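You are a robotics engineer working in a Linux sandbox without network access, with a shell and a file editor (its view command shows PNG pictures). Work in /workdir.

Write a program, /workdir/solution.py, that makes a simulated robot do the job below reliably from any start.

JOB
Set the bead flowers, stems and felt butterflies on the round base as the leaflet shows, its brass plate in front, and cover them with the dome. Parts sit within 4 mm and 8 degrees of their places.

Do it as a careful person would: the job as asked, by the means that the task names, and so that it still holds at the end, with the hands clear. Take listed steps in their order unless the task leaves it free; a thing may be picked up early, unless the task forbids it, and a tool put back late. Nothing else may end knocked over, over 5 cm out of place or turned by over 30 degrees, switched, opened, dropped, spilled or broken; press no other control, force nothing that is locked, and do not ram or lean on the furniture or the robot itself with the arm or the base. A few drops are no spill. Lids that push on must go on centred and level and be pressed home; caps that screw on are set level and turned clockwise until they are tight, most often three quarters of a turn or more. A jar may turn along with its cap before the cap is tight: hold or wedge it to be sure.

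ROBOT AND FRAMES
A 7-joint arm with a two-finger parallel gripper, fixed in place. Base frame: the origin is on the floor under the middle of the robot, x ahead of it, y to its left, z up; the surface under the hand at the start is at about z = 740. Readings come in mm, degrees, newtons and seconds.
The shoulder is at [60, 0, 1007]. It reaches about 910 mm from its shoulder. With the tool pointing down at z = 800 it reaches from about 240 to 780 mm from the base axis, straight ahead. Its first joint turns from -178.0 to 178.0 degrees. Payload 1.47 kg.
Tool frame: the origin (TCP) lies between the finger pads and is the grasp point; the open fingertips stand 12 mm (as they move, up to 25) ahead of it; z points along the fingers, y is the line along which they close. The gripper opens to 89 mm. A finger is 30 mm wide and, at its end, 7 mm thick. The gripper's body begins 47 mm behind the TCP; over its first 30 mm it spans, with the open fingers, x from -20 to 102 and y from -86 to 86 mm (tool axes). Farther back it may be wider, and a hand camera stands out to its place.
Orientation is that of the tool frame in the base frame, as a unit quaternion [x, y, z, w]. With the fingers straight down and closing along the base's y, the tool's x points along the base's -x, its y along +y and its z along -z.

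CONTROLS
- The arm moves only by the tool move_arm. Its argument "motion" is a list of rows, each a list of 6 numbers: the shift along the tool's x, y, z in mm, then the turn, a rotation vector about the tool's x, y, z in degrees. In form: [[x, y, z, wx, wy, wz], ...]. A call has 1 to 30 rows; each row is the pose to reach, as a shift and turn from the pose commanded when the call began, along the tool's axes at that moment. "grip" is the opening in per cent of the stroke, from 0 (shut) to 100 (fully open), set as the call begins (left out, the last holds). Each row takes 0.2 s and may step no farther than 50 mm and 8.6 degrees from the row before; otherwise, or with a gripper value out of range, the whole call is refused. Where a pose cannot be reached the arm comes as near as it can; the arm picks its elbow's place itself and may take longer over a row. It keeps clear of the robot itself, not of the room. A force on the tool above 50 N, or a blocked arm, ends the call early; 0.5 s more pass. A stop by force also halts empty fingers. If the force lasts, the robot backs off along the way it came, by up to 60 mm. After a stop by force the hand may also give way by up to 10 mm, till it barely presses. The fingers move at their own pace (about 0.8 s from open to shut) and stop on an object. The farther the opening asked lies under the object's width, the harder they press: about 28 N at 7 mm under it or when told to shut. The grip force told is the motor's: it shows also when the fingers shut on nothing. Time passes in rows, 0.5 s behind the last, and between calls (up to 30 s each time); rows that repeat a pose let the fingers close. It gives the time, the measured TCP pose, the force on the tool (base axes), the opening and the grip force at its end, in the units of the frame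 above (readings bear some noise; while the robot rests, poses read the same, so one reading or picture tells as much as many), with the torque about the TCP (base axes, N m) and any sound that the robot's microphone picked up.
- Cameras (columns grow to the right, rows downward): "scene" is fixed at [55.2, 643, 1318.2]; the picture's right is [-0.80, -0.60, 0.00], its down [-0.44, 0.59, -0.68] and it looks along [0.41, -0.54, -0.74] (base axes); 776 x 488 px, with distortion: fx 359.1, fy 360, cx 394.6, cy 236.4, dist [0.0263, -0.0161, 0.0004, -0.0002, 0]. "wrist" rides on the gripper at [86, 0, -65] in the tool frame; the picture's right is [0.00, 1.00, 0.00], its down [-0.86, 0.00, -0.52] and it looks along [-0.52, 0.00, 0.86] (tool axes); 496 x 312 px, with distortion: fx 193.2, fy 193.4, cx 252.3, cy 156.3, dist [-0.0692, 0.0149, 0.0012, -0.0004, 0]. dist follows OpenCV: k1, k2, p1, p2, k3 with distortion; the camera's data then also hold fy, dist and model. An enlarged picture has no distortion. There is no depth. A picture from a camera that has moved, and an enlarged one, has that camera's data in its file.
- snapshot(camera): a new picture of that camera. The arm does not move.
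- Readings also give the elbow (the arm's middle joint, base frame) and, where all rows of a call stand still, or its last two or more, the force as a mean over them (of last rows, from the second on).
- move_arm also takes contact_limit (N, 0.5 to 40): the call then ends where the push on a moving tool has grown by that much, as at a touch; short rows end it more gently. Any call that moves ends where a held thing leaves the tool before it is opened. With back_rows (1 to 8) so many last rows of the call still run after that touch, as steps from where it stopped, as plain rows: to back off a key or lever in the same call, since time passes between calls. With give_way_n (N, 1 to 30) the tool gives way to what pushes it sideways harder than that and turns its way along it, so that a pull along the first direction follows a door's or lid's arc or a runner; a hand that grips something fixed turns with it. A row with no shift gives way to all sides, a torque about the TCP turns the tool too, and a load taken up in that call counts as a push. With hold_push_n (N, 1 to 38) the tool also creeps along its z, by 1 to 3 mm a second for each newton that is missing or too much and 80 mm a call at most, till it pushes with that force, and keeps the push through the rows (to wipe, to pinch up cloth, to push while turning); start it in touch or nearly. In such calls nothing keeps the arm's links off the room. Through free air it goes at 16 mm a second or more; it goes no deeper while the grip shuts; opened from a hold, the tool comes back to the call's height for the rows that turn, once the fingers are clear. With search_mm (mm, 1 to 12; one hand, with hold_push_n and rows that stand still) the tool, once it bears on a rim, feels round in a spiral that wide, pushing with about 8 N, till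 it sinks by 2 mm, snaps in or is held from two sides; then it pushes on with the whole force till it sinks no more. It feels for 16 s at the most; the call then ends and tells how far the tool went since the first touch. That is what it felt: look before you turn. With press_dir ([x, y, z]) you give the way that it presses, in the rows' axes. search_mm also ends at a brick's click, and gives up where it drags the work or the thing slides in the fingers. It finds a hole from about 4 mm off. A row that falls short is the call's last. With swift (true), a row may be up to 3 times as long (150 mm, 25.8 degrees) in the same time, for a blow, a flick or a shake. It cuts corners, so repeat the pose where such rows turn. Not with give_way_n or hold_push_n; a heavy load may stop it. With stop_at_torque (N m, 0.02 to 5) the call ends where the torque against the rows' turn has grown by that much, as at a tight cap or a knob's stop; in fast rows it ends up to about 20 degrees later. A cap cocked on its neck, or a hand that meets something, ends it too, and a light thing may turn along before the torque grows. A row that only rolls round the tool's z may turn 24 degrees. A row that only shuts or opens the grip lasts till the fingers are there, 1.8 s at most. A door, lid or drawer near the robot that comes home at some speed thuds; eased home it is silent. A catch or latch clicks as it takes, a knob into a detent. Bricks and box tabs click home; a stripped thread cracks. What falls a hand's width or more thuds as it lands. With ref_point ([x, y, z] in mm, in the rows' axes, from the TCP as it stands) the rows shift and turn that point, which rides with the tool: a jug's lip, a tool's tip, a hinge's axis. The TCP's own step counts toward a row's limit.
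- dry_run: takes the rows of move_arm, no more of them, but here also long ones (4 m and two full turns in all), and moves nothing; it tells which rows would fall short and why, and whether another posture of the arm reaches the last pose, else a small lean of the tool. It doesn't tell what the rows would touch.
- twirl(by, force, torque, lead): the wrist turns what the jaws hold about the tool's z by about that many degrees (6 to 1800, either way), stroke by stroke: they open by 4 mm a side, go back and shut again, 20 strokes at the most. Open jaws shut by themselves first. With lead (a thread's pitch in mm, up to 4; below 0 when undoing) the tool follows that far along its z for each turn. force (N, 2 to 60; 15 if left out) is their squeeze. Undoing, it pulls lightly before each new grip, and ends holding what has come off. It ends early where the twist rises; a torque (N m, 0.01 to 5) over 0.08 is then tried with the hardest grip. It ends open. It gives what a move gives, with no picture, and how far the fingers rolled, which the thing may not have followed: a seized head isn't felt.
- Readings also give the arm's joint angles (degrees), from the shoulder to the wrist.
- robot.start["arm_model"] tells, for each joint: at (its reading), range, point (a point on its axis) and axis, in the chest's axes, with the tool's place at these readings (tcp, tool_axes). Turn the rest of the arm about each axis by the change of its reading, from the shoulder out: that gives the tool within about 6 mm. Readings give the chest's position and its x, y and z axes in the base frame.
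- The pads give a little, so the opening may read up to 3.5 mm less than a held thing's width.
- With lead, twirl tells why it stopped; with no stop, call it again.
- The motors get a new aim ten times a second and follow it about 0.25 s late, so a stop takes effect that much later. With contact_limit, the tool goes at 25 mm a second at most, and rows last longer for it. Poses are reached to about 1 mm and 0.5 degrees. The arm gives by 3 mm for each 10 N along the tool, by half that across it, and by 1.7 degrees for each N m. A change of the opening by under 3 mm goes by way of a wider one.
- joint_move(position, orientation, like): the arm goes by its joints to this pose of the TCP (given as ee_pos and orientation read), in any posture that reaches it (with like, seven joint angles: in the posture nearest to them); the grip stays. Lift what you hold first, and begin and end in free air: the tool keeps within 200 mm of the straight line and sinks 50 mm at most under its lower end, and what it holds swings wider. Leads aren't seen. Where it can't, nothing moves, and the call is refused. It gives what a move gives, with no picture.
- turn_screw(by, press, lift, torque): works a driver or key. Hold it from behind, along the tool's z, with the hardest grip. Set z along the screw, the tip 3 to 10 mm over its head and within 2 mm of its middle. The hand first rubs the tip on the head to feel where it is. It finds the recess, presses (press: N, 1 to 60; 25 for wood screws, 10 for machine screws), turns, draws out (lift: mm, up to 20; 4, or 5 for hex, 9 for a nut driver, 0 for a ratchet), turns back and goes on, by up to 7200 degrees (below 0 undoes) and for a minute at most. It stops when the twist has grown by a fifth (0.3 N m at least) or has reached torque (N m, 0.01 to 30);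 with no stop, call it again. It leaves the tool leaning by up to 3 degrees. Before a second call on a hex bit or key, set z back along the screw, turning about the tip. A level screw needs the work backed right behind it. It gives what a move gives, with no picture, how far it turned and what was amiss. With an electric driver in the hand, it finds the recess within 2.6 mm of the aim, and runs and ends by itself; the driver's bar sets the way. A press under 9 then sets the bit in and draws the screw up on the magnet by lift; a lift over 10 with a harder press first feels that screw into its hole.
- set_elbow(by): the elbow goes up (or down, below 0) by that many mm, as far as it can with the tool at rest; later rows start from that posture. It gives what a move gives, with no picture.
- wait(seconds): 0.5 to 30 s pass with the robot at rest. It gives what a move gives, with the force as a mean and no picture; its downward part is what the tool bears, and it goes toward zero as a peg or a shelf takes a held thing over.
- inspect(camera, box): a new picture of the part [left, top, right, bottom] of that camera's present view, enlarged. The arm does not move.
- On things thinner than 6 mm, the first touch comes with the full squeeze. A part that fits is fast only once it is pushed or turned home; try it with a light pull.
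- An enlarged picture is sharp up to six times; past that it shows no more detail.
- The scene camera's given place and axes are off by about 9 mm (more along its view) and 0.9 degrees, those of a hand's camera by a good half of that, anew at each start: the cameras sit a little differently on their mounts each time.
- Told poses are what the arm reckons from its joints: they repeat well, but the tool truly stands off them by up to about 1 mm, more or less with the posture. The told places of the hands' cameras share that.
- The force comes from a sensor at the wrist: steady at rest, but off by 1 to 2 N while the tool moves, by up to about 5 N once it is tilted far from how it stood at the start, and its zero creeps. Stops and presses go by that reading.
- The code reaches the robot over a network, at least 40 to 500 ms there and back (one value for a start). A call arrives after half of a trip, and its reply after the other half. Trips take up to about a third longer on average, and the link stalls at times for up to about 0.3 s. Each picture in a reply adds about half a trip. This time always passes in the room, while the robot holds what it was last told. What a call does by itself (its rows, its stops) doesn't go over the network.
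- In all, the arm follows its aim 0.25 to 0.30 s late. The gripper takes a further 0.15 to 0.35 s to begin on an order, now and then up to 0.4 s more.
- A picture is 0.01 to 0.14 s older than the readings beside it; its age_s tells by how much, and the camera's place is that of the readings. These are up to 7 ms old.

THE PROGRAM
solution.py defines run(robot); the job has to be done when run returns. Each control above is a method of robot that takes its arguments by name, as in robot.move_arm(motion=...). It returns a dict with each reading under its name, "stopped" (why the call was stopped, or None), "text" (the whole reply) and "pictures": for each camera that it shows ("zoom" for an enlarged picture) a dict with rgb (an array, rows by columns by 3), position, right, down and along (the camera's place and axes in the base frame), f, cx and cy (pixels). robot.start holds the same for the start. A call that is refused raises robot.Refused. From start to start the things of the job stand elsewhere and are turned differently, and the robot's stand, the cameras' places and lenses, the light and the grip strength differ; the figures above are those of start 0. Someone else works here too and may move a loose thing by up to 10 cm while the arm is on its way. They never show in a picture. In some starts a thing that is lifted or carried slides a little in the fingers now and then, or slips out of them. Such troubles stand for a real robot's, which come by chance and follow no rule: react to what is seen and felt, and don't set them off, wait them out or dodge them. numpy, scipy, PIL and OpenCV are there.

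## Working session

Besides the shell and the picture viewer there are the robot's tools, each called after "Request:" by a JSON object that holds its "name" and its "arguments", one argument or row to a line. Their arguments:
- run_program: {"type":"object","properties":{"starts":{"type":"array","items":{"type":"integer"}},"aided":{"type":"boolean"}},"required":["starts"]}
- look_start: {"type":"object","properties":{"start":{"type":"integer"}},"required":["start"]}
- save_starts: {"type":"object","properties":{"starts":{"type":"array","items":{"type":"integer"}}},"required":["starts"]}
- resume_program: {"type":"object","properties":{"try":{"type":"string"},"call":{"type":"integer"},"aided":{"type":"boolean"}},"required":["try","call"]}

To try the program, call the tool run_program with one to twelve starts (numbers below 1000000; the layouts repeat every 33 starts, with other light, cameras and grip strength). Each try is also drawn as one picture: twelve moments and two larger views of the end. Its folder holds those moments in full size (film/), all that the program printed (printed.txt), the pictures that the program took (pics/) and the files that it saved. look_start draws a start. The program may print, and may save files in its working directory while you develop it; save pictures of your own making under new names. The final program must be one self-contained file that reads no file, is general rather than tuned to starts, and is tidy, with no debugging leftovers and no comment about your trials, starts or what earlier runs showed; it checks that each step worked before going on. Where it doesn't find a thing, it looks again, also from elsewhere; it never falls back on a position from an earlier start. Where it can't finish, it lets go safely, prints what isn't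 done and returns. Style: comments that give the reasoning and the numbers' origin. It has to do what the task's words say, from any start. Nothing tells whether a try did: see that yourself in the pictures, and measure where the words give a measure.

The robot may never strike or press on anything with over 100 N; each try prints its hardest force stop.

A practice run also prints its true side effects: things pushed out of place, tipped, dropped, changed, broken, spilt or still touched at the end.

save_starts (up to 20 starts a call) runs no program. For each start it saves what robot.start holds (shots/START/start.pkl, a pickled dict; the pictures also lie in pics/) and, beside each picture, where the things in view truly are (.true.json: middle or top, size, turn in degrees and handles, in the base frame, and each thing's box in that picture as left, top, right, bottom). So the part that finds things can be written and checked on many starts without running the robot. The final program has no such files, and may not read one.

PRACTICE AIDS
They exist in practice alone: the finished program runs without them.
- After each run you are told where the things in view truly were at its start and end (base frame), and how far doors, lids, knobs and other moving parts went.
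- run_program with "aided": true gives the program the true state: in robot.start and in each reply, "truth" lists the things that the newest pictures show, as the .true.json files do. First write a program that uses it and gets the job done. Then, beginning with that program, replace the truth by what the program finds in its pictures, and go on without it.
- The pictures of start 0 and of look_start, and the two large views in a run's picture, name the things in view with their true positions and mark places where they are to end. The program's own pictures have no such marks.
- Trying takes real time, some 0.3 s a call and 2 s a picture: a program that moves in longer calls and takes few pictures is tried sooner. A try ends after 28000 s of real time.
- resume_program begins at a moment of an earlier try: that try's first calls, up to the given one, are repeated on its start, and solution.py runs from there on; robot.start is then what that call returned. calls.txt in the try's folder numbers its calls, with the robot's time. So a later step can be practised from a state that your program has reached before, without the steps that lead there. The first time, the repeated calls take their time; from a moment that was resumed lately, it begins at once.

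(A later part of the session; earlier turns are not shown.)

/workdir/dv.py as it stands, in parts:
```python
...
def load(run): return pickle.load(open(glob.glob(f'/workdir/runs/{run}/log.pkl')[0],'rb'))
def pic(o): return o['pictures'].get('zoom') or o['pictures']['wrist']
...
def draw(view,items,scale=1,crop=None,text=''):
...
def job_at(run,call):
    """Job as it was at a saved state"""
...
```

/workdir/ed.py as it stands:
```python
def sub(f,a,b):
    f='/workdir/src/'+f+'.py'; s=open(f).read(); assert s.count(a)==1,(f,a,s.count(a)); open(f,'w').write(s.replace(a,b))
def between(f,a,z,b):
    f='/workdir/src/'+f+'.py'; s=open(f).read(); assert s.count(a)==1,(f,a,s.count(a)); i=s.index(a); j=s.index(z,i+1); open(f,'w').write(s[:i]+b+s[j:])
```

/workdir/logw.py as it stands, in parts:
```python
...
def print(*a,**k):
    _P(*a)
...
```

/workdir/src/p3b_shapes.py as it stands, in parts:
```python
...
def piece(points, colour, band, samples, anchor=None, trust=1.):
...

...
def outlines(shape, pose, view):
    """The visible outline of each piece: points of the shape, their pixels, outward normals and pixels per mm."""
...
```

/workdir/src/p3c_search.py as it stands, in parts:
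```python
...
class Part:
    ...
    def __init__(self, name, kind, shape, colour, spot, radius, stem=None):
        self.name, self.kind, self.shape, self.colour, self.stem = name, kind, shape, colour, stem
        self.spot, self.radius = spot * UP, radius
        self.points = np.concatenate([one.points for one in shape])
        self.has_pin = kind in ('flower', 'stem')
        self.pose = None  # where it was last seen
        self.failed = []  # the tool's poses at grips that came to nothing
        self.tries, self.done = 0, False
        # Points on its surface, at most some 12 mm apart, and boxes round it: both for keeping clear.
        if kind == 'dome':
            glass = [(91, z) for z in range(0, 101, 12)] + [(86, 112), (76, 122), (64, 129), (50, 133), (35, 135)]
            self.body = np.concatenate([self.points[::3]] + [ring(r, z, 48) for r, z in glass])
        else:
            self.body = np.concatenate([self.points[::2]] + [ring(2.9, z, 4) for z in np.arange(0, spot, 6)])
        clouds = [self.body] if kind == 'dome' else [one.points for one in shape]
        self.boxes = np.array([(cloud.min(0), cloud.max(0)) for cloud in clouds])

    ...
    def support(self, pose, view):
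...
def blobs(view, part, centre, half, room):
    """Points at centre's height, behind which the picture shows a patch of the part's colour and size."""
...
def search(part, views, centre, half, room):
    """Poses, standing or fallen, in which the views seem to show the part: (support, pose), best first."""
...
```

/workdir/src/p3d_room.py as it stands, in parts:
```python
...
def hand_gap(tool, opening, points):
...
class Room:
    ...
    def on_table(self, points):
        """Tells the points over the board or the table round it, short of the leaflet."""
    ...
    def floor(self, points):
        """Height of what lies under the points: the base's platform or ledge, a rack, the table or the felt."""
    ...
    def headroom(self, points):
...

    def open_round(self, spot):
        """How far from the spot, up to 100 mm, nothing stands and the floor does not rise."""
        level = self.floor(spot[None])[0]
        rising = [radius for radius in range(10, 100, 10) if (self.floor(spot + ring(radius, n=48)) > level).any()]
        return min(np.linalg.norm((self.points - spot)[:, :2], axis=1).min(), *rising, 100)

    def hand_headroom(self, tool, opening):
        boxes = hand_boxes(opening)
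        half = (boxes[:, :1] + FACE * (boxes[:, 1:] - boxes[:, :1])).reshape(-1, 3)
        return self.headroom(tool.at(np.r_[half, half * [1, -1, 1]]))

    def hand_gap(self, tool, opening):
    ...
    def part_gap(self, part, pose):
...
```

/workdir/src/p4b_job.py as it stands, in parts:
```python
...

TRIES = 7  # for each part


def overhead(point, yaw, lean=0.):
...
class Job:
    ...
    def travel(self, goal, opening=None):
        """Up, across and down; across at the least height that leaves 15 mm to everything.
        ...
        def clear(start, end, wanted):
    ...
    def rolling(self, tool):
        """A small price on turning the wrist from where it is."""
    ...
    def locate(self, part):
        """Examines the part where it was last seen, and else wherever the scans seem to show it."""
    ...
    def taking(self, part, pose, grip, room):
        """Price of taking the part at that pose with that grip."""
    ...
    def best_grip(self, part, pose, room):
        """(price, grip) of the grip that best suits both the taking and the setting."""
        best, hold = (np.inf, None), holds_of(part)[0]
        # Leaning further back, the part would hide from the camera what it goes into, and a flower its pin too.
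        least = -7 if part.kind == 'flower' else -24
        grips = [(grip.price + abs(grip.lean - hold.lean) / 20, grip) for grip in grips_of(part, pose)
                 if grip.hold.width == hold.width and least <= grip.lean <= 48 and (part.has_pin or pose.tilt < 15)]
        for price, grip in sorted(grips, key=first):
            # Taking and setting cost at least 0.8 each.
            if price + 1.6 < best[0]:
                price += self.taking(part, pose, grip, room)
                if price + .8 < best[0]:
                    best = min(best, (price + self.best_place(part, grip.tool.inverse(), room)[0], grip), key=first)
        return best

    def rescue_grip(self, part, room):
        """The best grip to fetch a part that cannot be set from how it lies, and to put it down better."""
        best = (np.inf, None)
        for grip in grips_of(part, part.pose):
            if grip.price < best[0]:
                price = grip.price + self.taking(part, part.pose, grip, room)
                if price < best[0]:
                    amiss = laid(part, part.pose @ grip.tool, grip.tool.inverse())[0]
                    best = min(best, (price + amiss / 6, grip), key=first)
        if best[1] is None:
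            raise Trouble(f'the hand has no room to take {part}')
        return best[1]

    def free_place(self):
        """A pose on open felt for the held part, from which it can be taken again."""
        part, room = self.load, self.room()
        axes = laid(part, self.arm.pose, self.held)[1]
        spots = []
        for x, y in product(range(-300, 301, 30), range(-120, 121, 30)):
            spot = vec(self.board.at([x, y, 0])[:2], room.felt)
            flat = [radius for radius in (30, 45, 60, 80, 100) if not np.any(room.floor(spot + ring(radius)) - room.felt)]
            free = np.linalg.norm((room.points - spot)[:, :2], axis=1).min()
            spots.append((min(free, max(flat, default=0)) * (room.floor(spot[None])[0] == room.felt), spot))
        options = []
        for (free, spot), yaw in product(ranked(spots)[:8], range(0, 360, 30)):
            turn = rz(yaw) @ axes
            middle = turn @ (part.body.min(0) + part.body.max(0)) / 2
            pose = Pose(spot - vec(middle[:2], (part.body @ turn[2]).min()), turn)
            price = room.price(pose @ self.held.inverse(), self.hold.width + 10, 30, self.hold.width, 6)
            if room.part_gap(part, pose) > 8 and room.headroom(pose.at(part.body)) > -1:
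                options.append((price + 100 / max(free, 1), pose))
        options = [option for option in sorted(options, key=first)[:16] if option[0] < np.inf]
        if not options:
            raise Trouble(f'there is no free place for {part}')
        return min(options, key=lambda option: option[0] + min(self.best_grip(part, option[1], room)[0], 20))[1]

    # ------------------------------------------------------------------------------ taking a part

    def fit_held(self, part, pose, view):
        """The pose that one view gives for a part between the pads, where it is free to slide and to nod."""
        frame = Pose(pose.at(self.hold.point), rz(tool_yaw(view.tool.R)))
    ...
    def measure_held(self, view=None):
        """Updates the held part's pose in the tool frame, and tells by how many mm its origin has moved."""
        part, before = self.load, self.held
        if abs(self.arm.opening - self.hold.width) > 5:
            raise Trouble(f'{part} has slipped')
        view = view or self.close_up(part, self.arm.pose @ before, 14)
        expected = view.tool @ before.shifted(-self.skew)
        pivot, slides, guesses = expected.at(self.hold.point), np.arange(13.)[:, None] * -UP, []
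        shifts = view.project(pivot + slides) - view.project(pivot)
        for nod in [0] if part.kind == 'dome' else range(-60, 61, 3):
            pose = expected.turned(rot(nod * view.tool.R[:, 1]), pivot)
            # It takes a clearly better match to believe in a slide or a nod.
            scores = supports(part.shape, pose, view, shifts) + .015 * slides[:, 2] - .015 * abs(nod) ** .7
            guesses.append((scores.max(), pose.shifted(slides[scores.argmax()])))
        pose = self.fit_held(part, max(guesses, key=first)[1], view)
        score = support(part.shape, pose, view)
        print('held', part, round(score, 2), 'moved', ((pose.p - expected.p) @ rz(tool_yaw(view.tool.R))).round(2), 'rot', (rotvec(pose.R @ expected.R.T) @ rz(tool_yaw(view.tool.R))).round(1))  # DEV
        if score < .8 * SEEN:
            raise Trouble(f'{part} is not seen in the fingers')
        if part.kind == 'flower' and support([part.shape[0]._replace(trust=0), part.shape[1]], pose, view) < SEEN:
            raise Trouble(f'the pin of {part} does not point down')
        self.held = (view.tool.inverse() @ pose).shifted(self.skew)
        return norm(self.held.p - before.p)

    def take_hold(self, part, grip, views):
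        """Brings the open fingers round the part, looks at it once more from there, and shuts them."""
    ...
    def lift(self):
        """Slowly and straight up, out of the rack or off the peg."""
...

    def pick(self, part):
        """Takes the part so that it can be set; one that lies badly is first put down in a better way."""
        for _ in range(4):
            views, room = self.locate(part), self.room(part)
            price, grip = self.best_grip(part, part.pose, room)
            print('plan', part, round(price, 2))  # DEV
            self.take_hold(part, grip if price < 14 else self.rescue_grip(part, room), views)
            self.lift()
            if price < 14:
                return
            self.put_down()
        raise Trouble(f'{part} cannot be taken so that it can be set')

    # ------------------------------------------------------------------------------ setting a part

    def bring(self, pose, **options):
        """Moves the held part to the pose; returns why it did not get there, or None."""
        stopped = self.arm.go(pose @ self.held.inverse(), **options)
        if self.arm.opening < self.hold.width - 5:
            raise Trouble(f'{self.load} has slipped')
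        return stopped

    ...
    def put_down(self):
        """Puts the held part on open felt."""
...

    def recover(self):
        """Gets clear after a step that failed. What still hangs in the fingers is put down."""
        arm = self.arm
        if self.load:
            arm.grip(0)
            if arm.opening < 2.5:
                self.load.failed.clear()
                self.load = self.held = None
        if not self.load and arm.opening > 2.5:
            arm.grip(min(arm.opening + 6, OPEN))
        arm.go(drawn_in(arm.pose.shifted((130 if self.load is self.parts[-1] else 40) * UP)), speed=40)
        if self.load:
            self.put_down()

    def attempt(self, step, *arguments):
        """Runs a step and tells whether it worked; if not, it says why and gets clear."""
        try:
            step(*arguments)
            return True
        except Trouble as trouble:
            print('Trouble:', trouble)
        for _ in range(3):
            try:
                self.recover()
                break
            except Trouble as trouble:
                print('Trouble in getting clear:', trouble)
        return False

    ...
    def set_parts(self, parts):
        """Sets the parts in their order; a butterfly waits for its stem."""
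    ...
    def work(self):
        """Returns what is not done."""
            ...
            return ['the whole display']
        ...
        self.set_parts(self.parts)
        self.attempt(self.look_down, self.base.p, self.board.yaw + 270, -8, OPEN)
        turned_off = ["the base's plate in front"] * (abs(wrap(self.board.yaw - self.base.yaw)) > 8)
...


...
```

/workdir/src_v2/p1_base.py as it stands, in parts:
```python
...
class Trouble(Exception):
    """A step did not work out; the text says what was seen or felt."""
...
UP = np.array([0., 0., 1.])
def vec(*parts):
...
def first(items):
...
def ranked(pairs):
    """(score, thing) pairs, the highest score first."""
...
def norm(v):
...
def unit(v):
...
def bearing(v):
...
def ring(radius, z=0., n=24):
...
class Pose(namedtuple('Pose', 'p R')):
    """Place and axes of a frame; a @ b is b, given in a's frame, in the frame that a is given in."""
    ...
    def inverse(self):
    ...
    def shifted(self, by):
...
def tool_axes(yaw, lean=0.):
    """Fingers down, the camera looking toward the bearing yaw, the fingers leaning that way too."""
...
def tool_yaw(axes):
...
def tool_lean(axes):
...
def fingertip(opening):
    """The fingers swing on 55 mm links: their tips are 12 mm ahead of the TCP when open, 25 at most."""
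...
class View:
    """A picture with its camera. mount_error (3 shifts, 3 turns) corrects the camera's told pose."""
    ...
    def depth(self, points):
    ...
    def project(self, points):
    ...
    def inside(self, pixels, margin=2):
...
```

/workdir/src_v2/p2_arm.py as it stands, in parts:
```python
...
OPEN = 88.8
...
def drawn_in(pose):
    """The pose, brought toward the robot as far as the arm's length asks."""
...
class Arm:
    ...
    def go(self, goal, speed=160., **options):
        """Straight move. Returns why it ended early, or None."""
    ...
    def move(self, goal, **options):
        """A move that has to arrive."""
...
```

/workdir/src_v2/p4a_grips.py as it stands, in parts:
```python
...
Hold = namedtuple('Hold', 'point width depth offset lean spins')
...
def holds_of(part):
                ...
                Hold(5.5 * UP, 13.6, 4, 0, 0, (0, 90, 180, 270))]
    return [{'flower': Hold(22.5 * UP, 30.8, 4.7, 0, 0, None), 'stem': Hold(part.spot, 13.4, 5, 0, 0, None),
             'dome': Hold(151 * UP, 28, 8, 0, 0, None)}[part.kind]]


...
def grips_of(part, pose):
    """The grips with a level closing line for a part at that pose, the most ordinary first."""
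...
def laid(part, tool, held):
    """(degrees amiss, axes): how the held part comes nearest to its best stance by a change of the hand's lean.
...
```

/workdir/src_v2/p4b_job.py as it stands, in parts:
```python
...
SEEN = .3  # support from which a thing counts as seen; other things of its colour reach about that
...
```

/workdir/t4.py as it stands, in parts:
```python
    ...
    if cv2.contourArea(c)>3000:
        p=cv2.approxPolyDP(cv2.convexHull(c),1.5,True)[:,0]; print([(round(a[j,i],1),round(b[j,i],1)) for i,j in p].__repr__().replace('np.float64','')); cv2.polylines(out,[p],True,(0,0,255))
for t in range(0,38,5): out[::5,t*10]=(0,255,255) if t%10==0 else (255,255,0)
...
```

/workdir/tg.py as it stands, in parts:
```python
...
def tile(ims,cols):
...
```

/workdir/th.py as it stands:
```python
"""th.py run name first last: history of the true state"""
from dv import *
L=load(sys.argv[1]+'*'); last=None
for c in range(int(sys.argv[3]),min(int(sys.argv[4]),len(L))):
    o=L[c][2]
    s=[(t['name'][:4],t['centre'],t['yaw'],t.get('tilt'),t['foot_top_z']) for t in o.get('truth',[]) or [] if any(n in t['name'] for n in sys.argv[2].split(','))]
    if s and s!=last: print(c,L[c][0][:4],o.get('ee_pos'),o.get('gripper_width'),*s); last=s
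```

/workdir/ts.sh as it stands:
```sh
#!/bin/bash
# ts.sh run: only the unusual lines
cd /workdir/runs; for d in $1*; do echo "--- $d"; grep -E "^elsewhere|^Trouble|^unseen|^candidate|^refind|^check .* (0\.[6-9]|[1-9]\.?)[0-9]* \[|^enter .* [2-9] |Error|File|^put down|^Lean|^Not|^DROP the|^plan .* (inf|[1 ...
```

View /workdir/m.png

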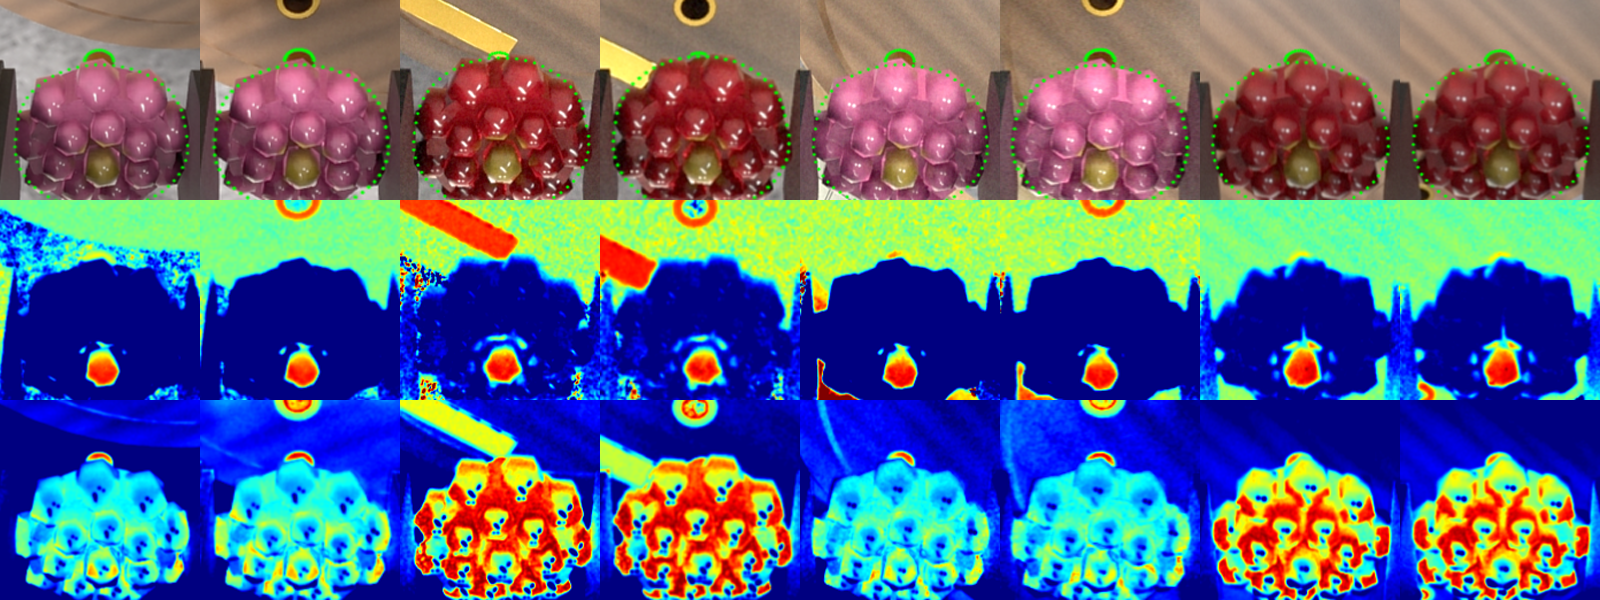

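```bash
cd /workdir && python - <<'E'
from ed import *
sub('p4b_job',"least = -7 if part.kind","least = -1 if part.kind")
sub('p4b_job',"part.shape[1]], pose, view) < SEEN:","part.shape[1]], pose, view) < SEEN / 2:")
sub('p4a_grips',"""    return [{'flower': Hold(22.5 * UP, 30.8, 4.7, 0, 0, None),""","""    # At a lean, a flower's head leaves its pin in view.
    return [{'flower': Hold(22.5 * UP, 30.8, 4.7, 0, 12, None),""")
between('p4b_job','    def rescue_grip(','    def free_place(','''    def rescue_grip(self, part, room):
        """The best grip, if any, to fetch a part that cannot be set from how it lies, and to put it down better."""
        best = (np.inf, None)
        for grip in grips_of(part, part.pose):
            if grip.price < best[0]:
                price = grip.price + self.taking(part, part.pose, grip, room)
                if price < best[0]:
                    amiss = laid(part, part.pose @ grip.tool, grip.tool.inverse())[0]
                    best = min(best, (price + amiss / 6, grip), key=first)
        return best[1]

    def pushes(self, part, room):
        """Shifts that take a lying part toward open ground within easy reach, on a free way; the best first."""
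        def worth(pose):
            middle = pose.at(.85 * part.spot)
            return room.open_round(middle) - max(norm(middle[:2]) - 680, 0) - 99 * (not room.on_table(middle))

        found, body = [], part.pose.at(part.body)
        gap_now, headroom_now = min(room.part_gap(part, part.pose), 3), min(room.headroom(body), 0)
        for way in ring(1, n=24):
            for length in range(10, 111, 10):
                pose = part.pose.shifted(length * way)
                # It may go off the base, but not off the board, whose edge it would not climb again.
                off_board = room.floor(pose.at([part.spot]))[0] < min(room.felt, body[:, 2].min() - 4)
                if off_board or room.part_gap(part, pose) < gap_now - 1 or room.headroom(body + length * way) < headroom_now - 1:
                    break
                found += [(worth(pose) - length / 5, length * way)] * (length > 20)
        return [shift for _, shift in ranked(found)]

    def pusher(self, part, shift, room):
        """(price, pose) of the best pose from which the shut fingers push the part by that shift."""
        body, way, options = part.pose.at(part.body), unit(shift), [(np.inf, None)]
        for turn, lean in product(range(0, 360, 30), (0, -15, 15, -30, 30, -45)):
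            axes = tool_axes(bearing(way) + turn, lean)
            # They go for the part's middle of weight, and stay low enough to meet a lying stem.
            tip = vec(part.pose.at(.85 * part.spot)[:2], body[:, 2].min() + 3 + 15 * abs(axes[2, 0]))
            tool = Pose(tip - fingertip(0) * axes[:, 2], axes)
            while hand_gap(tool, 0, body) < 3:
                tool = tool.shifted(-2 * way)
            price = max(room.price(tool.shifted(share * shift), 0, 30, short=2) for share in (0, .33, .67, 1))
            options.append((price + abs(lean) / 30 + abs(axes[:, 0] @ way) + self.rolling(tool), tool))
        return min(options, key=first)

''')
between('p4b_job',"        spots = []\n","        options = []\n        for (free","""        spots = [vec(self.board.at([x, y, 0])[:2], room.felt) for x in range(-300, 301, 30) for y in range(-120, 121, 30)]
        spots = [(room.open_round(spot), spot) for spot in spots if room.floor(spot[None])[0] == room.felt]
""")
between('p4b_job','    def pick(self, part):','    # ------------------------------------------------------------------------------ setting a part','''    def nudge(self, part, room):
        """Pushes a part into the open that lies too far out, or too near to other things, for any grip."""
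        arm = self.arm
        for shift in self.pushes(part, room)[:40] if part.kind != 'dome' else []:
            price, tool = self.pusher(part, shift, room)
            if price < np.inf:
                break
        else:
            raise Trouble(f'the hand has no room to take {part}')
        print('nudge', part, shift.round(), round(price, 1), round(tool_yaw(tool.R)), round(tool_lean(tool.R)))  # DEV
        tool = tool.shifted(max(1.5 - room.hand_headroom(tool, 0), 0) * UP)
        self.travel(tool.shifted(45 * UP), 0.1)
        if not arm.go(tool, speed=25, contact_limit=3):
            arm.go(tool.shifted(shift), speed=20, contact_limit=3)
            part.pose = part.pose.shifted(vec((arm.pose.p - tool.p)[:2], 0))
            arm.move(arm.pose.shifted(-3 * unit(shift)))
        arm.move(arm.pose.shifted(45 * UP), speed=40)

    def pick(self, part):
        """Takes the part so that it can be set; one that lies badly is first put down in a better way."""
        for _ in range(6):
            views, room = self.locate(part), self.room(part)
            price, grip = self.best_grip(part, part.pose, room)
            print('plan', part, round(price, 2))  # DEV
            if price > DEAREST:
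                grip = self.rescue_grip(part, room)
            if not grip:
                self.nudge(part, room)
                continue
            self.take_hold(part, grip, views)
            self.lift()
            if price <= DEAREST:
                return
            self.put_down()
        raise Trouble(f'{part} cannot be taken so that it can be set')

''')
sub('p4b_job',"TRIES = 7  # for each part\n","TRIES = 7  # for each part\nDEAREST = 14  # the price of a grip that leaves the hand about 1 mm of room\n")
between('p4b_job','    def recover(self):','    def attempt(','''    def recover(self):
        """Gets clear after a step that failed. What still hangs in the fingers, however it does, is put down."""
        arm = self.arm
        if self.load:
            arm.grip(0)
            self.hold = self.hold._replace(width=arm.opening)
            if arm.opening < 2.5:
                self.load.failed.clear()
                self.load = self.held = None
        if not self.load and arm.opening > 2.5:
            arm.grip(min(arm.opening + 6, OPEN))
        arm.go(drawn_in(arm.pose.shifted((130 if self.load is self.parts[-1] else 40) * UP)), speed=40)
        if self.load:
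            self.put_down()

''')
between('p4b_job',"        for _ in range(4):\n            self.set_parts(self.parts[:-1])","        self.attempt(self.look_down","""        for _ in range(5):
            self.set_parts(self.parts[:-1])
            if not all(part.done for part in self.parts[:-1]):
                break
            if self.attempt(self.review):
                self.set_parts(self.parts)
                if self.attempt(self.review) and self.parts[-1].done:
                    break
""")
E
grep -n "set_parts" src/p4b_job.py
cat > t25.py <<'E'
"""nudges for the cases without a grip"""
from dv import *
for run,k,i,pose in pickle.load(open(f'bad{sys.argv[1]}.pkl','rb')):
    j=job_at(run,k)[0]; part=j.parts[i]; part.pose=Pose(*pose); room=j.room(part); t0=time.time(); log=[]
    at=j.board.inverse().at(part.pose.p).round()
    for n in range(4):
        if j.best_grip(part,part.pose,room)[0]<14 or j.rescue_grip(part,room): log.append('grip'); break
        for m,shift in enumerate(j.pushes(part,room)[:40]):
            price,tool=j.pusher(part,shift,room)
            if price<np.inf: break
        else: log.append(f'NONE of {len(j.pushes(part,room))}'); break
        log.append((m,(shift@j.board.R).round().tolist()[:2],round(price,1),round(tool_lean(tool.R)))); part.pose=part.pose.shifted(shift)
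    print(run,part,round(part.pose.tilt),at,log,round(time.time()-t0),flush=True)
E
time (python t25.py 1 > o1.txt & python t25.py 2 > o2.txt; wait); cat o1.txt o2.txt | sed 's/np.float64//g'
```

```text
841:    def set_parts(self, parts):
852:        self.set_parts(self.parts[:3])
855:            self.set_parts(self.parts[:-1])
859:                self.set_parts(self.parts)
017_start11 the red flower 56 [147. -29.   3.] [(0, [-29.0, 8.0], (2.4), 15), 'grip'] 4
017_start11 the long stem 87 [ -72. -123.    4.] [(9, [80.0, -0.0], (1.8), 0), 'grip'] 11
017_start11 the orange butterfly 52 [-226.  122.    6.] ['NONE of 44'] 18
017_start13 the orange butterfly 52 [-260.  102.    5.] [(2, [64.0, -64.0], (3.2), -30), 'grip'] 4
017_start0 the red flower 56 [241. -57.   3.] [(0, [110.0, 0.0], (3.7), 15), 'grip'] 3
017_start0 the short stem 87 [-165. -128.    6.] ['grip'] 0
017_start0 the medium stem 87 [-306. -134.    4.] [(0, [-97.0, -26.0], (3.5), -45), 'grip'] 1
017_start0 the medium stem 87 [-172.  -69.    4.] [(0, [-110.0, -0.0], (2.7), 0), 'grip'] 2
017_start14 the pink flower 56 [ 167. -113.    3.] [(1, [-87.0, -23.0], (2.7), -45), 'grip'] 3
017_start14 the short stem 87 [-283.  -39.    6.] [(0, [-100.0, -0.0], (2.7), -15), 'grip'] 2
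017_start14 the short stem 87 [-288.  -21.    6.] [(0, [-90.0, -0.0], (3.0), -15), 'grip'] 2
017_start15 the long stem 87 [-131.  -15.    3.] [(0, [95.0, -55.0], (1.7), 0), 'grip'] 2
017_start9 the red flower 56 [269. -53.   2.] ['NONE of 36'] 35
017_start9 the pink flower 56 [146. -52.   2.] [(0, [-77.0, -21.0], (2.8), 30), 'grip'] 3
017_start9 the pink flower 90 [162.  32.  15.] ['NONE of 78'] 64
017_start9 the short stem 87 [-249.  -36.    5.] [(1, [-110.0, -0.0], (3.3), -15), 'grip'] 4
017_start9 the medium stem 87 [-275.  -38.    4.] [(0, [-110.0, -0.0], (1.8), 0), 'grip'] 2
017_start11 the pink flower 90 [205. -68.  16.] [(0, [-58.0, 16.0], (2.7), 30), 'grip'] 4
017_start11 the short stem 87 [-118.  -78.    6.] [(29, [-28.0, 28.0], (6.0), -45), 'grip'] 18
017_start11 the orange butterfly 52 [-330.   58.    6.] [(7, [-21.0, -77.0], (10.9), -45), 'grip'] 5
017_start11 the orange butterfly 61 [-222.  104.    8.] ['NONE of 69'] 22
017_start11 the purple butterfly 61 [-215.  113.    8.] [(0, [55.0, -95.0], (10.9), -45), 'grip'] 1
017_start13 the red flower 180 [258. -16.  32.] ['NONE of 72'] 56
017_start13 the red flower 56 [263. -14.   2.] ['NONE of 76'] 63
017_start13 the pink flower 56 [ 173. -115.    2.] [(0, [-106.0, -28.0], (2.0), 30), 'grip'] 3
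017_start13 the short stem 87 [-220.  -73.    5.] [(0, [-106.0, 29.0], (3.8), 0), 'grip'] 2
017_start13 the long stem 87 [-220.  -76.    3.] [(12, [60.0, -0.0], (1.9), 0), 'grip'] 11
017_start13 the orange butterfly 59 [-311.  121.    7.] [(0, [-29.0, -106.0], (2.5), -30), 'grip'] 1
017_start0 the red flower 56 [223. -77.   3.] [(0, [-97.0, 26.0], (8.5), -45), 'grip'] 4
017_start14 the red flower 56 [211. -71.   3.] [(20, [-30.0, -0.0], (1.9), 15), (29, [30.0, 0.0], (5.4), -45), (20, [-30.0, -0.0], (1.9), 15), (29, [30.0, 0.0], (5.4), -45)] 101
017_start14 the short stem 87 [-206. -116.    6.] [(14, [77.0, -21.0], (3.9), -45), 'grip'] 15
017_start14 the short stem 87 [-208.  -28.    6.] [(0, [-110.0, -0.0], (6.3), 0), 'grip'] 3
017_start14 the medium stem 87 [-245.  -77.    5.] [(0, [-100.0, -0.0], (10.0), -45), 'grip'] 2
017_start14 the long stem 87 [ -74. -145.    4.] [(0, [18.0, -68.0], (1.0), 0), 'grip'] 2
017_start14 the orange butterfly 180 [-335.  221.   25.] ['NONE of 142'] 18
017_start9 the yellow flower 56 [304. -72.   2.] [(1, [77.0, -20.0], (2.8), 15), 'grip'] 3
017_start9 the orange butterfly 52 [-261.   68.    5.] [(5, [77.0, -20.0], (6.7), -30), (26, [29.0, -8.0], (2.1), -15), 'grip'] 43
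017_start9 the purple butterfly 52 [-213.  138.    5.] [(14, [-55.0, -95.0], (1.9), -30), (0, [-49.0, -50.0], (1.4), -15), 'grip'] 15
real	6m33.318s
user	8m30.917s
sys	0m1.788s
```

```bash
cd /workdir && python - <<'E'
from ed import *
between('p3d_room','    def open_round(','    def hand_headroom','''    def open_round(self, spot):
        """How far from the spot, up to 100 mm, nothing stands and the floor stays level."""
        level = self.floor(spot[None])[0]
        uneven = [radius for radius in range(10, 100, 10) if (self.floor(spot + ring(radius, n=48)) != level).any()]
        return min(np.linalg.norm((self.points - spot)[:, :2], axis=1).min(), *uneven, 100)

''')
between('p4b_job','    def pushes(self','    def free_place(','''    def pushes(self, part, room):
        """Shifts that take a lying part toward open ground within easy reach, on a free way; the best first."""
        found, body, middle = [], part.pose.at(part.body), part.pose.at(.85 * part.spot)
        gap_now, headroom_now = min(room.part_gap(part, part.pose), 3), min(room.headroom(body), 0)
        # It may go off the base, but not off the board, nor toward the table's edge 40 mm in front of that.
        lowest, foremost = min(room.felt, body[:, 2].min() - 4), min(room.from_board.at(middle)[1], -140)
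        for way in ring(1, n=24):
            options = []
            for length in range(10, 111, 10):
                end = middle + length * way
                if (room.floor(end[None])[0] < lowest or room.from_board.at(end)[1] < foremost - 1
                        or room.part_gap(part, part.pose.shifted(length * way)) < gap_now - 1
                        or room.headroom(body + length * way) < headroom_now - 1):
                    break
                options.append((room.open_round(end) - max(norm(end[:2]) - 680, 0) - length / 10, length * way))
            found += ranked(options[3:])[:1] + options[2:3]
        return [shift for _, shift in ranked(found)]

    def pusher(self, part, shift, room):
        """(price, pose) of the best pose from which the shut fingers push the part by that shift."""
        body, way, best = part.pose.at(part.body), unit(shift), (np.inf, None)
        for lean, turn in product((0, -15, 15, -30, 30, -45), range(0, 360, 30)):
            axes = tool_axes(bearing(way) + turn, lean)
            # They go for the part's middle of weight, broadside if they can, and low enough to meet a lying stem.
            tip = vec(part.pose.at(.85 * part.spot)[:2], body[:, 2].min() + 3 + 15 * abs(axes[2, 0]))
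            tool = Pose(tip - fingertip(0) * axes[:, 2], axes)
            while hand_gap(tool, 0, body) < 3:
                tool = tool.shifted(-3 * way)
            price = abs(lean) / 30 + abs(axes[:, 0] @ way) + self.rolling(tool)
            for share in (0, 1, .33, .67):
                if price < best[0]:
                    price += room.price(tool.shifted(share * shift), 0, 30, short=2) / 4
            best = min(best, (price, tool), key=first)
        return best

''')
sub('p4b_job',"self.pushes(part, room)[:40] if","self.pushes(part, room) if")
E
sed -i 's/j.pushes(part,room)\[:40\]/j.pushes(part,room)/' t25.py
time (python t25.py 1 > o1.txt & python t25.py 2 > o2.txt; wait); cat o1.txt o2.txt | sed 's/np.float64//g' | cut -c5-170
```

```text
start11 the red flower 56 [147. -29.   3.] [(1, [-29.0, 8.0], (2.3), 15), 'grip'] 4
start11 the long stem 87 [ -72. -123.    4.] [(0, [50.0, -0.0], (1.8), 0), 'grip'] 1
start11 the orange butterfly 52 [-226.  122.    6.] ['NONE of 14'] 5
start13 the orange butterfly 52 [-260.  102.    5.] [(1, [78.0, -78.0], (3.3), -30), 'grip'] 1
start0 the red flower 56 [241. -57.   3.] [(0, [-97.0, 26.0], (3.7), 15), 'grip'] 3
start0 the short stem 87 [-165. -128.    6.] ['grip'] 0
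start0 the medium stem 87 [-306. -134.    4.] [(0, [-60.0, -0.0], (1.4), -15), 'grip'] 1
start0 the medium stem 87 [-172.  -69.    4.] [(0, [77.0, 21.0], (2.8), 0), 'grip'] 1
start14 the pink flower 56 [ 167. -113.    3.] [(0, [-90.0, -0.0], (1.7), 0), 'grip'] 2
start14 the short stem 87 [-283.  -39.    6.] [(0, [-60.0, -0.0], (2.3), -15), 'grip'] 1
start14 the short stem 87 [-288.  -21.    6.] [(0, [-48.0, 13.0], (2.2), -15), 'grip'] 1
start15 the long stem 87 [-131.  -15.    3.] [(2, [43.0, -25.0], (4.3), -45), 'grip'] 1
start9 the red flower 56 [269. -53.   2.] ['NONE of 9'] 3
start9 the pink flower 56 [146. -52.   2.] [(0, [-77.0, -21.0], (2.5), 30), 'grip'] 2
start9 the pink flower 90 [162.  32.  15.] ['NONE of 23'] 12
start9 the short stem 87 [-249.  -36.    5.] [(1, [60.0, 0.0], (4.7), -15), 'grip'] 2
start9 the medium stem 87 [-275.  -38.    4.] [(2, [-80.0, -0.0], (1.3), 0), 'grip'] 1
start11 the pink flower 90 [205. -68.  16.] [(0, [-58.0, 16.0], (2.6), 30), 'grip'] 4
start11 the short stem 87 [-118.  -78.    6.] [(15, [-28.0, 28.0], (5.9), -45), 'grip'] 4
start11 the orange butterfly 52 [-330.   58.    6.] [(3, [64.0, -64.0], (6.4), -45), 'grip'] 2
start11 the orange butterfly 61 [-222.  104.    8.] [(14, [35.0, -20.0], (6.6), -45), (2, [15.0, -26.0], (3.8), -45), (6, [26.0, -15.0], (2.5), -15), 'grip'] 10
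start11 the purple butterfly 61 [-215.  113.    8.] [(0, [55.0, -95.0], (7.9), -45), 'grip'] 1
start13 the red flower 180 [258. -16.  32.] ['NONE of 20'] 14
start13 the red flower 56 [263. -14.   2.] ['NONE of 22'] 12
start13 the pink flower 56 [ 173. -115.    2.] [(0, [-90.0, 0.0], (1.5), 0), 'grip'] 1
start13 the short stem 87 [-220.  -73.    5.] [(0, [-68.0, 18.0], (9.3), -15), 'grip'] 2
start13 the long stem 87 [-220.  -76.    3.] [(6, [60.0, -0.0], (1.9), 0), 'grip'] 3
start13 the orange butterfly 59 [-311.  121.    7.] [(0, [-0.0, -110.0], (2.4), -30), 'grip'] 1
start0 the red flower 56 [223. -77.   3.] [(0, [-97.0, 26.0], (7.5), -45), 'grip'] 4
start14 the red flower 56 [211. -71.   3.] [(9, [-30.0, -0.0], (1.7), 15), (16, [30.0, 0.0], (4.5), -45), (9, [-30.0, -0.0], (1.7), 15), (16, [30.0, 0.0], (4.5), -45)
start14 the short stem 87 [-206. -116.    6.] [(0, [70.0, 0.0], (1.8), 15), 'grip'] 1
start14 the short stem 87 [-208.  -28.    6.] [(0, [-80.0, -0.0], (5.7), 0), 'grip'] 2
start14 the medium stem 87 [-245.  -77.    5.] [(2, [-61.0, 35.0], (4.6), -45), 'grip'] 3
start14 the long stem 87 [ -74. -145.    4.] [(0, [-30.0, 52.0], (1.1), 0), 'grip'] 1
start14 the orange butterfly 180 [-335.  221.   25.] [(21, [26.0, 15.0], (7.0), -45), 'NONE of 44'] 19
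start9 the yellow flower 56 [304. -72.   2.] [(0, [40.0, 0.0], (1.7), 15), 'grip'] 3
start9 the orange butterfly 52 [-261.   68.    5.] [(2, [21.0, -21.0], (7.9), -30), (3, [-29.0, 8.0], (3.2), 0), (2, [29.0, -8.0], (1.8), -15), (3, [-29.0, 8.0], (3.2
start9 the purple butterfly 52 [-213.  138.    5.] [(3, [-55.0, -95.0], (1.8), -30), (0, [-15.0, -58.0], (1.8), -30), 'grip'] 3
real	1m57.243s
user	2m23.562s
sys	0m1.879s
```

```bash
cd /workdir && ./ts.sh 018_start16 40; python th.py 018_start16 orange 200 420 | cut -c1-170 | tail -12
```

```text
--- 018_start16
DROP the long stem at [254. 492. 960.] board [-93. -34. 210.]
Trouble: a move ended early (the held thing left the tool)
unseen the long stem 0.2
candidate the long stem [253.8 493.1 749.6] 1
DROP the orange butterfly at [283. 631. 916.] board [-172.   85.  166.]
Trouble: a move ended early (the held thing left the tool)
unseen the orange butterfly 0.0
candidate the orange butterfly [281.3 661.6 753. ] 49
elsewhere the orange butterfly 0.32 [333.5 642.6 757.7] 64
unseen the orange butterfly 0.12
candidate the orange butterfly [304.9 643.2 754.2] 53
unseen the orange butterfly 0.34
candidate the orange butterfly [263.  682.4 754.1] 52
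elsewhere the orange butterfly 0.39 [299.6 618.6 753.5] 53
examine the orange butterfly [0.22 0.19] [303.6 634.4 766.5] 52.6 102.5
candidate the orange butterfly [319.  450.  814.1] 178
unseen the orange butterfly 0.26
candidate the orange butterfly [279.4 661.9 755.2] 53
unseen the orange butterfly 0.19
Trouble: the orange butterfly is nowhere to be seen
candidate the orange butterfly [270.8 620.7 784.1] 176
examine the orange butterfly [0.71 0.67] [270.5 620.  782.3] 175.1 -53.7
plan the orange butterfly inf
Trouble: the fingers met something beside the orange butterfly
examine the orange butterfly [0.65 0.65] [271.5 619.2 784.4] 173.0 -106.6
plan the orange butterfly inf
put down the orange butterfly [159. 700. 770.] 84
examine the orange butterfly [0.85 0.88] [152.3 699.4 753.5] 53.0 106.2
plan the orange butterfly inf
put down the orange butterfly [196. 429. 750.] 0
check the blue butterfly 1.08 [ 3.   3.  -0.6] [-1.3  1.9 -0.2]
check the blue butterfly 1.14 [ 2.5  3.8 -0.4] [-2.   1.7  0.8]
367 move [170.2, 435.8, 872.4] 61.6 ('oran', [197.0, 430.0, 847.0], 76.0, 0, [830.0, 864.0])
368 move [169.9, 436.2, 820.0] 61.6 ('oran', [196.0, 431.0, 794.0], 76.0, 0, [777.0, 812.0])
369 move [170.0, 436.1, 792.9] 61.6 ('oran', [197.0, 431.0, 767.0], 76.0, 0, [750.0, 784.0])
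380 move [188.3, 432.7, 790.9] 61.6 ('oran', [197.0, 431.0, 767.0], 76.0, 1, [750.0, 785.0])
381 move [188.5, 432.8, 812.6] 61.6 ('oran', [197.0, 431.0, 789.0], 76.0, 1, [771.0, 806.0])
382 move [188.9, 432.2, 915.5] 61.6 ('oran', [197.0, 430.0, 892.0], 76.0, 1, [874.0, 909.0])
383 move [397.7, 452.1, 915.1] 61.6 ('oran', [390.0, 446.0, 891.0], -45.0, 1, [873.0, 909.0])
387 move [398.3, 450.3, 868.9] 61.6 ('oran', [391.0, 445.0, 845.0], -45.0, 1, [827.0, 863.0])
389 move [397.9, 451.0, 859.7] 61.6 ('oran', [390.0, 445.0, 836.0], -45.0, 1, [818.0, 854.0])
390 move [398.6, 451.2, 851.8] 61.6 ('oran', [391.0, 446.0, 828.0], -45.0, 1, [811.0, 846.0])
391 move [398.8, 452.2, 846.3] 61.6 ('oran', [391.0, 447.0, 823.0], -45.0, 1, [805.0, 840.0])
392 move [398.8, 452.1, 846.4] 65.3 ('oran', [391.0, 446.0, 822.0], -45.0, 0, [805.0, 839.0])
```

```bash
cd /workdir && python - <<'E'
from ed import *
sub('p4b_job',"""        for shift in self.pushes(part, room) if part.kind != 'dome' else []:
            price, tool""","""        # Pushing it back would only undo the last push.
        for shift in [shift for shift in self.pushes(part, room) if part.kind != 'dome' and unit(shift) @ part.pushed > -.5]:
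            price, tool""")
sub('p4b_job',"""        else:
            raise Trouble(f'the hand has no room to take {part}')
        print('nudge'""","""        else:
            part.pushed = np.zeros(3)
            raise Trouble(f'the hand has no room to take {part}')
        part.pushed = unit(shift)
        print('nudge'""")
sub('p3c_search',"        self.tries, self.done = 0, False","        self.pushed = np.zeros(3)  # the way in which it was last pushed\n        self.tries, self.done = 0, False")
E
grep -nE "pic|^unseen|^cand|^else|^exam" runs/018_start16/trace.txt | awk -F'[][]' '($2>262 && $2<330) || !/pic/' | sed -n '/unseen the orange/,/175.1/p' | awk '/pic/{printf "%s ", $2; next}{print}' | cut -c1-200
cat > t26.py <<'E'
from dv import *
j,L,F=job_at('018_start16',262); part=j.parts[6]
for who,shape,p0,p1,vs in F:
    if who=='fit_examine' and shape[2][1]=='orange' and Pose(*p1).tilt>170: true=Pose(*p1); last=vs[0][0]; break
out=[]
for c in range(255,last+4):
    if L[c][0]!='inspect': continue
    v=View(pic(L[c][2]),j.arm.mount_error,j.arm.gains); px=v.project(true.at(part.spot))
    if not v.inside(px,10): continue
    f=search(part,[v],true.at(part.spot),90,j.room())
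    print(c,round(part.support(true,v),2),[(l.piece.colour,len(l.points)) for l in outlines(part.shape,true,v)][:0],[(round(s,2),round(p.tilt),round(norm(p.at(part.spot)-true.at(part.spot)))) for s,p in f[:3]],[round(norm(v.project(b)-px)*v.depth(true.p)/v.f[0]) for b in blobs(v,part,vec(true.p[:2],768),90,j.room())])
    out.append(draw(v,[(part.shape,true)],1,(300,240),str(c)))
cv2.imwrite('m.png',tile(out[:15],5))
E
python t26.py
```

```text
365:unseen the orange butterfly 0.0
374:candidate the orange butterfly [281.3 661.6 753. ] 49
378:elsewhere the orange butterfly 0.32 [333.5 642.6 757.7] 64
[263] [265] 385:unseen the orange butterfly 0.12
[269] [270] [271] [272] 393:candidate the orange butterfly [304.9 643.2 754.2] 53
[276] 398:unseen the orange butterfly 0.34
[279] [280] [281] [282] 405:candidate the orange butterfly [263.  682.4 754.1] 52
[285] 409:elsewhere the orange butterfly 0.39 [299.6 618.6 753.5] 53
[289] [291] 416:examine the orange butterfly [0.22 0.19] [303.6 634.4 766.5] 52.6 102.5
[294] [295] [296] [297] [298] [299] 425:candidate the orange butterfly [319.  450.  814.1] 178
[302] 429:unseen the orange butterfly 0.26
[305] [306] [307] [308] [309] [310] 438:candidate the orange butterfly [279.4 661.9 755.2] 53
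[313] [315] 444:unseen the orange butterfly 0.19
[320] [321] [322] [323] [324] [325] 458:candidate the orange butterfly [270.8 620.7 784.1] 176
[328] 464:examine the orange butterfly [0.71 0.67] [270.5 620.  782.3] 175.1 -53.7Traceback (most recent call last):
  File "/workdir/t26.py", line 4, in <module>
    if who=='fit_examine' and shape[2][1]=='orange' and Pose(*p1).tilt>170: true=Pose(*p1); last=vs[0][0]; break
                              ~~~~~^^^
IndexError: list index out of range
```

View /workdir/m.png

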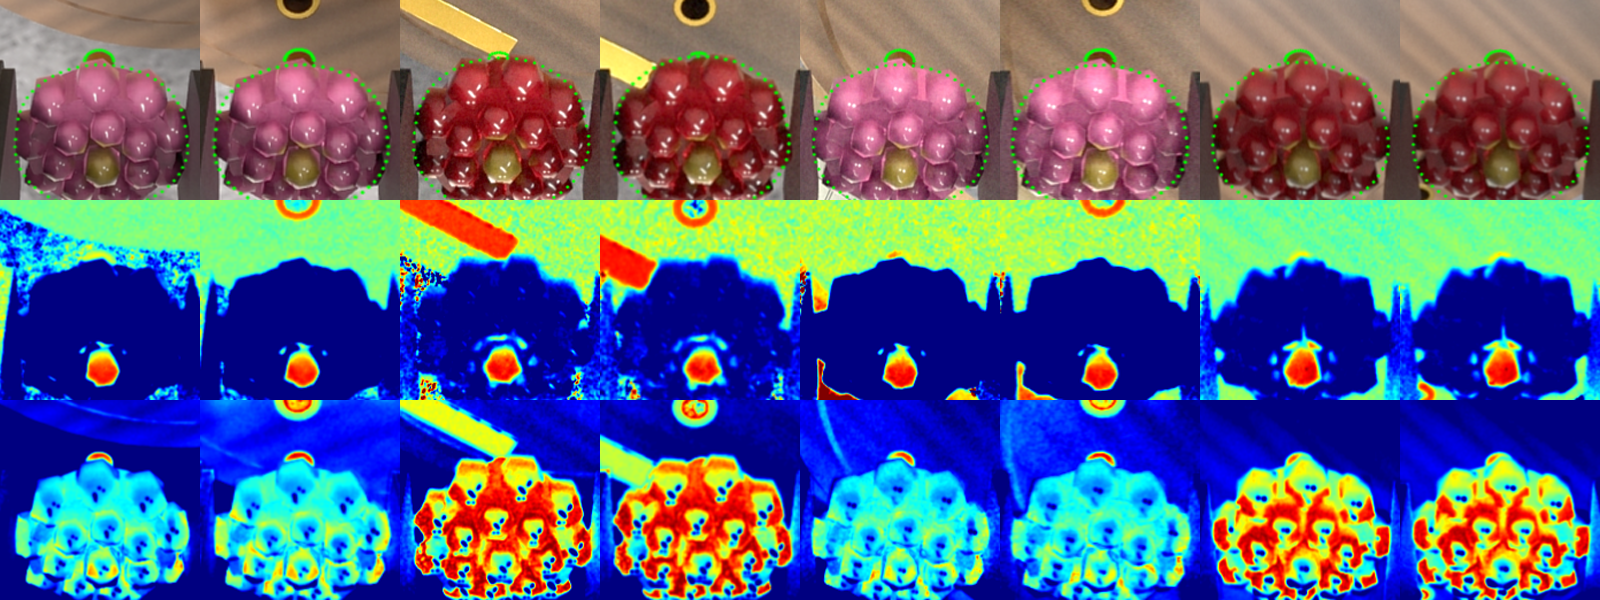

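```bash
cd /workdir && sed -i "s/who=='fit_examine' and shape\[2\]/who=='fit_examine' and len(shape)>5 and shape[2]/" t26.py && python t26.py; python th.py 018_start16 orange 235 335 | cut -c1-150
```

```text
259 -0.01 [] [(0.3, 64, 72), (0.28, 6, 57), (0.26, 60, 78)] [45, 67]
265 0.01 [] [(0.34, 3, 50), (0.33, 64, 46), (0.3, 53, 43)] [43, 112]
270 0.02 [] [(0.51, 53, 27), (0.37, 60, 26), (0.29, 1, 43)] [24, 100]
272 0.03 [] [(0.53, 53, 27), (0.39, 60, 26), (0.31, 1, 43)] [24, 102]
276 0.05 [] [(0.29, 58, 14), (0.29, 57, 15), (0.29, 53, 18)] [10, 100, 65]
280 -0.0 [] [(0.58, 52, 55), (0.51, 61, 52), (0.35, 51, 57)] [75, 61, 72, 70]
285 0.02 [] [(0.39, 54, 25), (0.33, 54, 26), (0.32, 179, 33)] [24, 58]
289 -0.0 [] [(0.35, 2, 49), (0.3, 57, 53), (0.27, 53, 45)] [68, 47, 67]
291 -0.01 [] [(0.34, 1, 47), (0.33, 2, 88), (0.25, 53, 47)] [67, 47, 77]
305 0.04 [] [(0.41, 55, 37), (0.35, 49, 38), (0.34, 48, 41)] [42]
306 0.03 [] [(0.42, 55, 37), (0.37, 64, 35), (0.34, 48, 41)] [41]
307 0.03 [] [(0.41, 179, 27), (0.4, 62, 37), (0.4, 62, 37)] [105, 27]
308 0.02 [] [(0.47, 51, 52), (0.43, 0, 50), (0.42, 52, 57)] [105, 36]
309 0.01 [] [(0.42, 55, 37), (0.4, 48, 41), (0.39, 2, 51)] [105, 44]
310 -0.0 [] [(0.39, 51, 59), (0.38, 52, 60), (0.38, 59, 36)] [105, 42]
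313 0.09 [] [(0.23, 179, 25), (0.22, 57, 16), (0.21, 59, 17)] [7, 69]
315 0.62 [] [(0.54, 176, 2), (0.19, 52, 19), (0.18, 52, 18)] [12, 71]
321 0.59 [] [(0.55, 176, 2), (0.24, 53, 16), (0.19, 52, 23)] [118, 4]
323 0.59 [] [(0.55, 176, 2), (0.25, 53, 16), (0.19, 0, 38)] [118, 4]
328 0.71 [] [(0.63, 176, 2), (0.25, 52, 16), (0.23, 53, 16)] [1]
330 0.67 [] [(0.6, 177, 2), (0.28, 54, 19), (0.25, 63, 14)] [2, 93]
235 move [217.8, 734.1, 804.2] 61.6 ('oran', [212.0, 728.0, 781.0], -44.0, 0, [764.0, 798.0])
236 move [218.4, 734.4, 825.8] 61.2 ('oran', [212.0, 729.0, 803.0], -44.0, 0, [785.0, 820.0])
237 move [218.1, 734.4, 915.4] 61.2 ('oran', [212.0, 728.0, 892.0], -44.0, 0, [875.0, 910.0])
238 move [283.3, 631.9, 915.0] 61.2 ('oran', [277.0, 626.0, 891.0], -44.0, 0, [874.0, 909.0])
239 move [283.2, 631.9, 914.9] 68.8 ('oran', [290.0, 640.0, 802.0], -44.0, 52, [769.0, 834.0])
287 move [296.0, 582.1, 837.0] 78.0 ('oran', [292.0, 638.0, 801.0], -44.0, 51, [771.0, 831.0])
290 move [294.8, 607.8, 853.9] 78.0 ('oran', [287.0, 638.0, 800.0], -42.0, 56, [766.0, 835.0])
312 move [248.3, 660.3, 827.1] 78.4 ('oran', [288.0, 638.0, 800.0], -41.0, 56, [766.0, 835.0])
313 insp None None ('oran', [287.0, 639.0, 800.0], -41.0, 56, [765.0, 835.0])
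314 move [271.1, 667.5, 855.2] 78.0 ('oran', [269.0, 619.0, 765.0], -44.0, 175, [746.0, 785.0])
```

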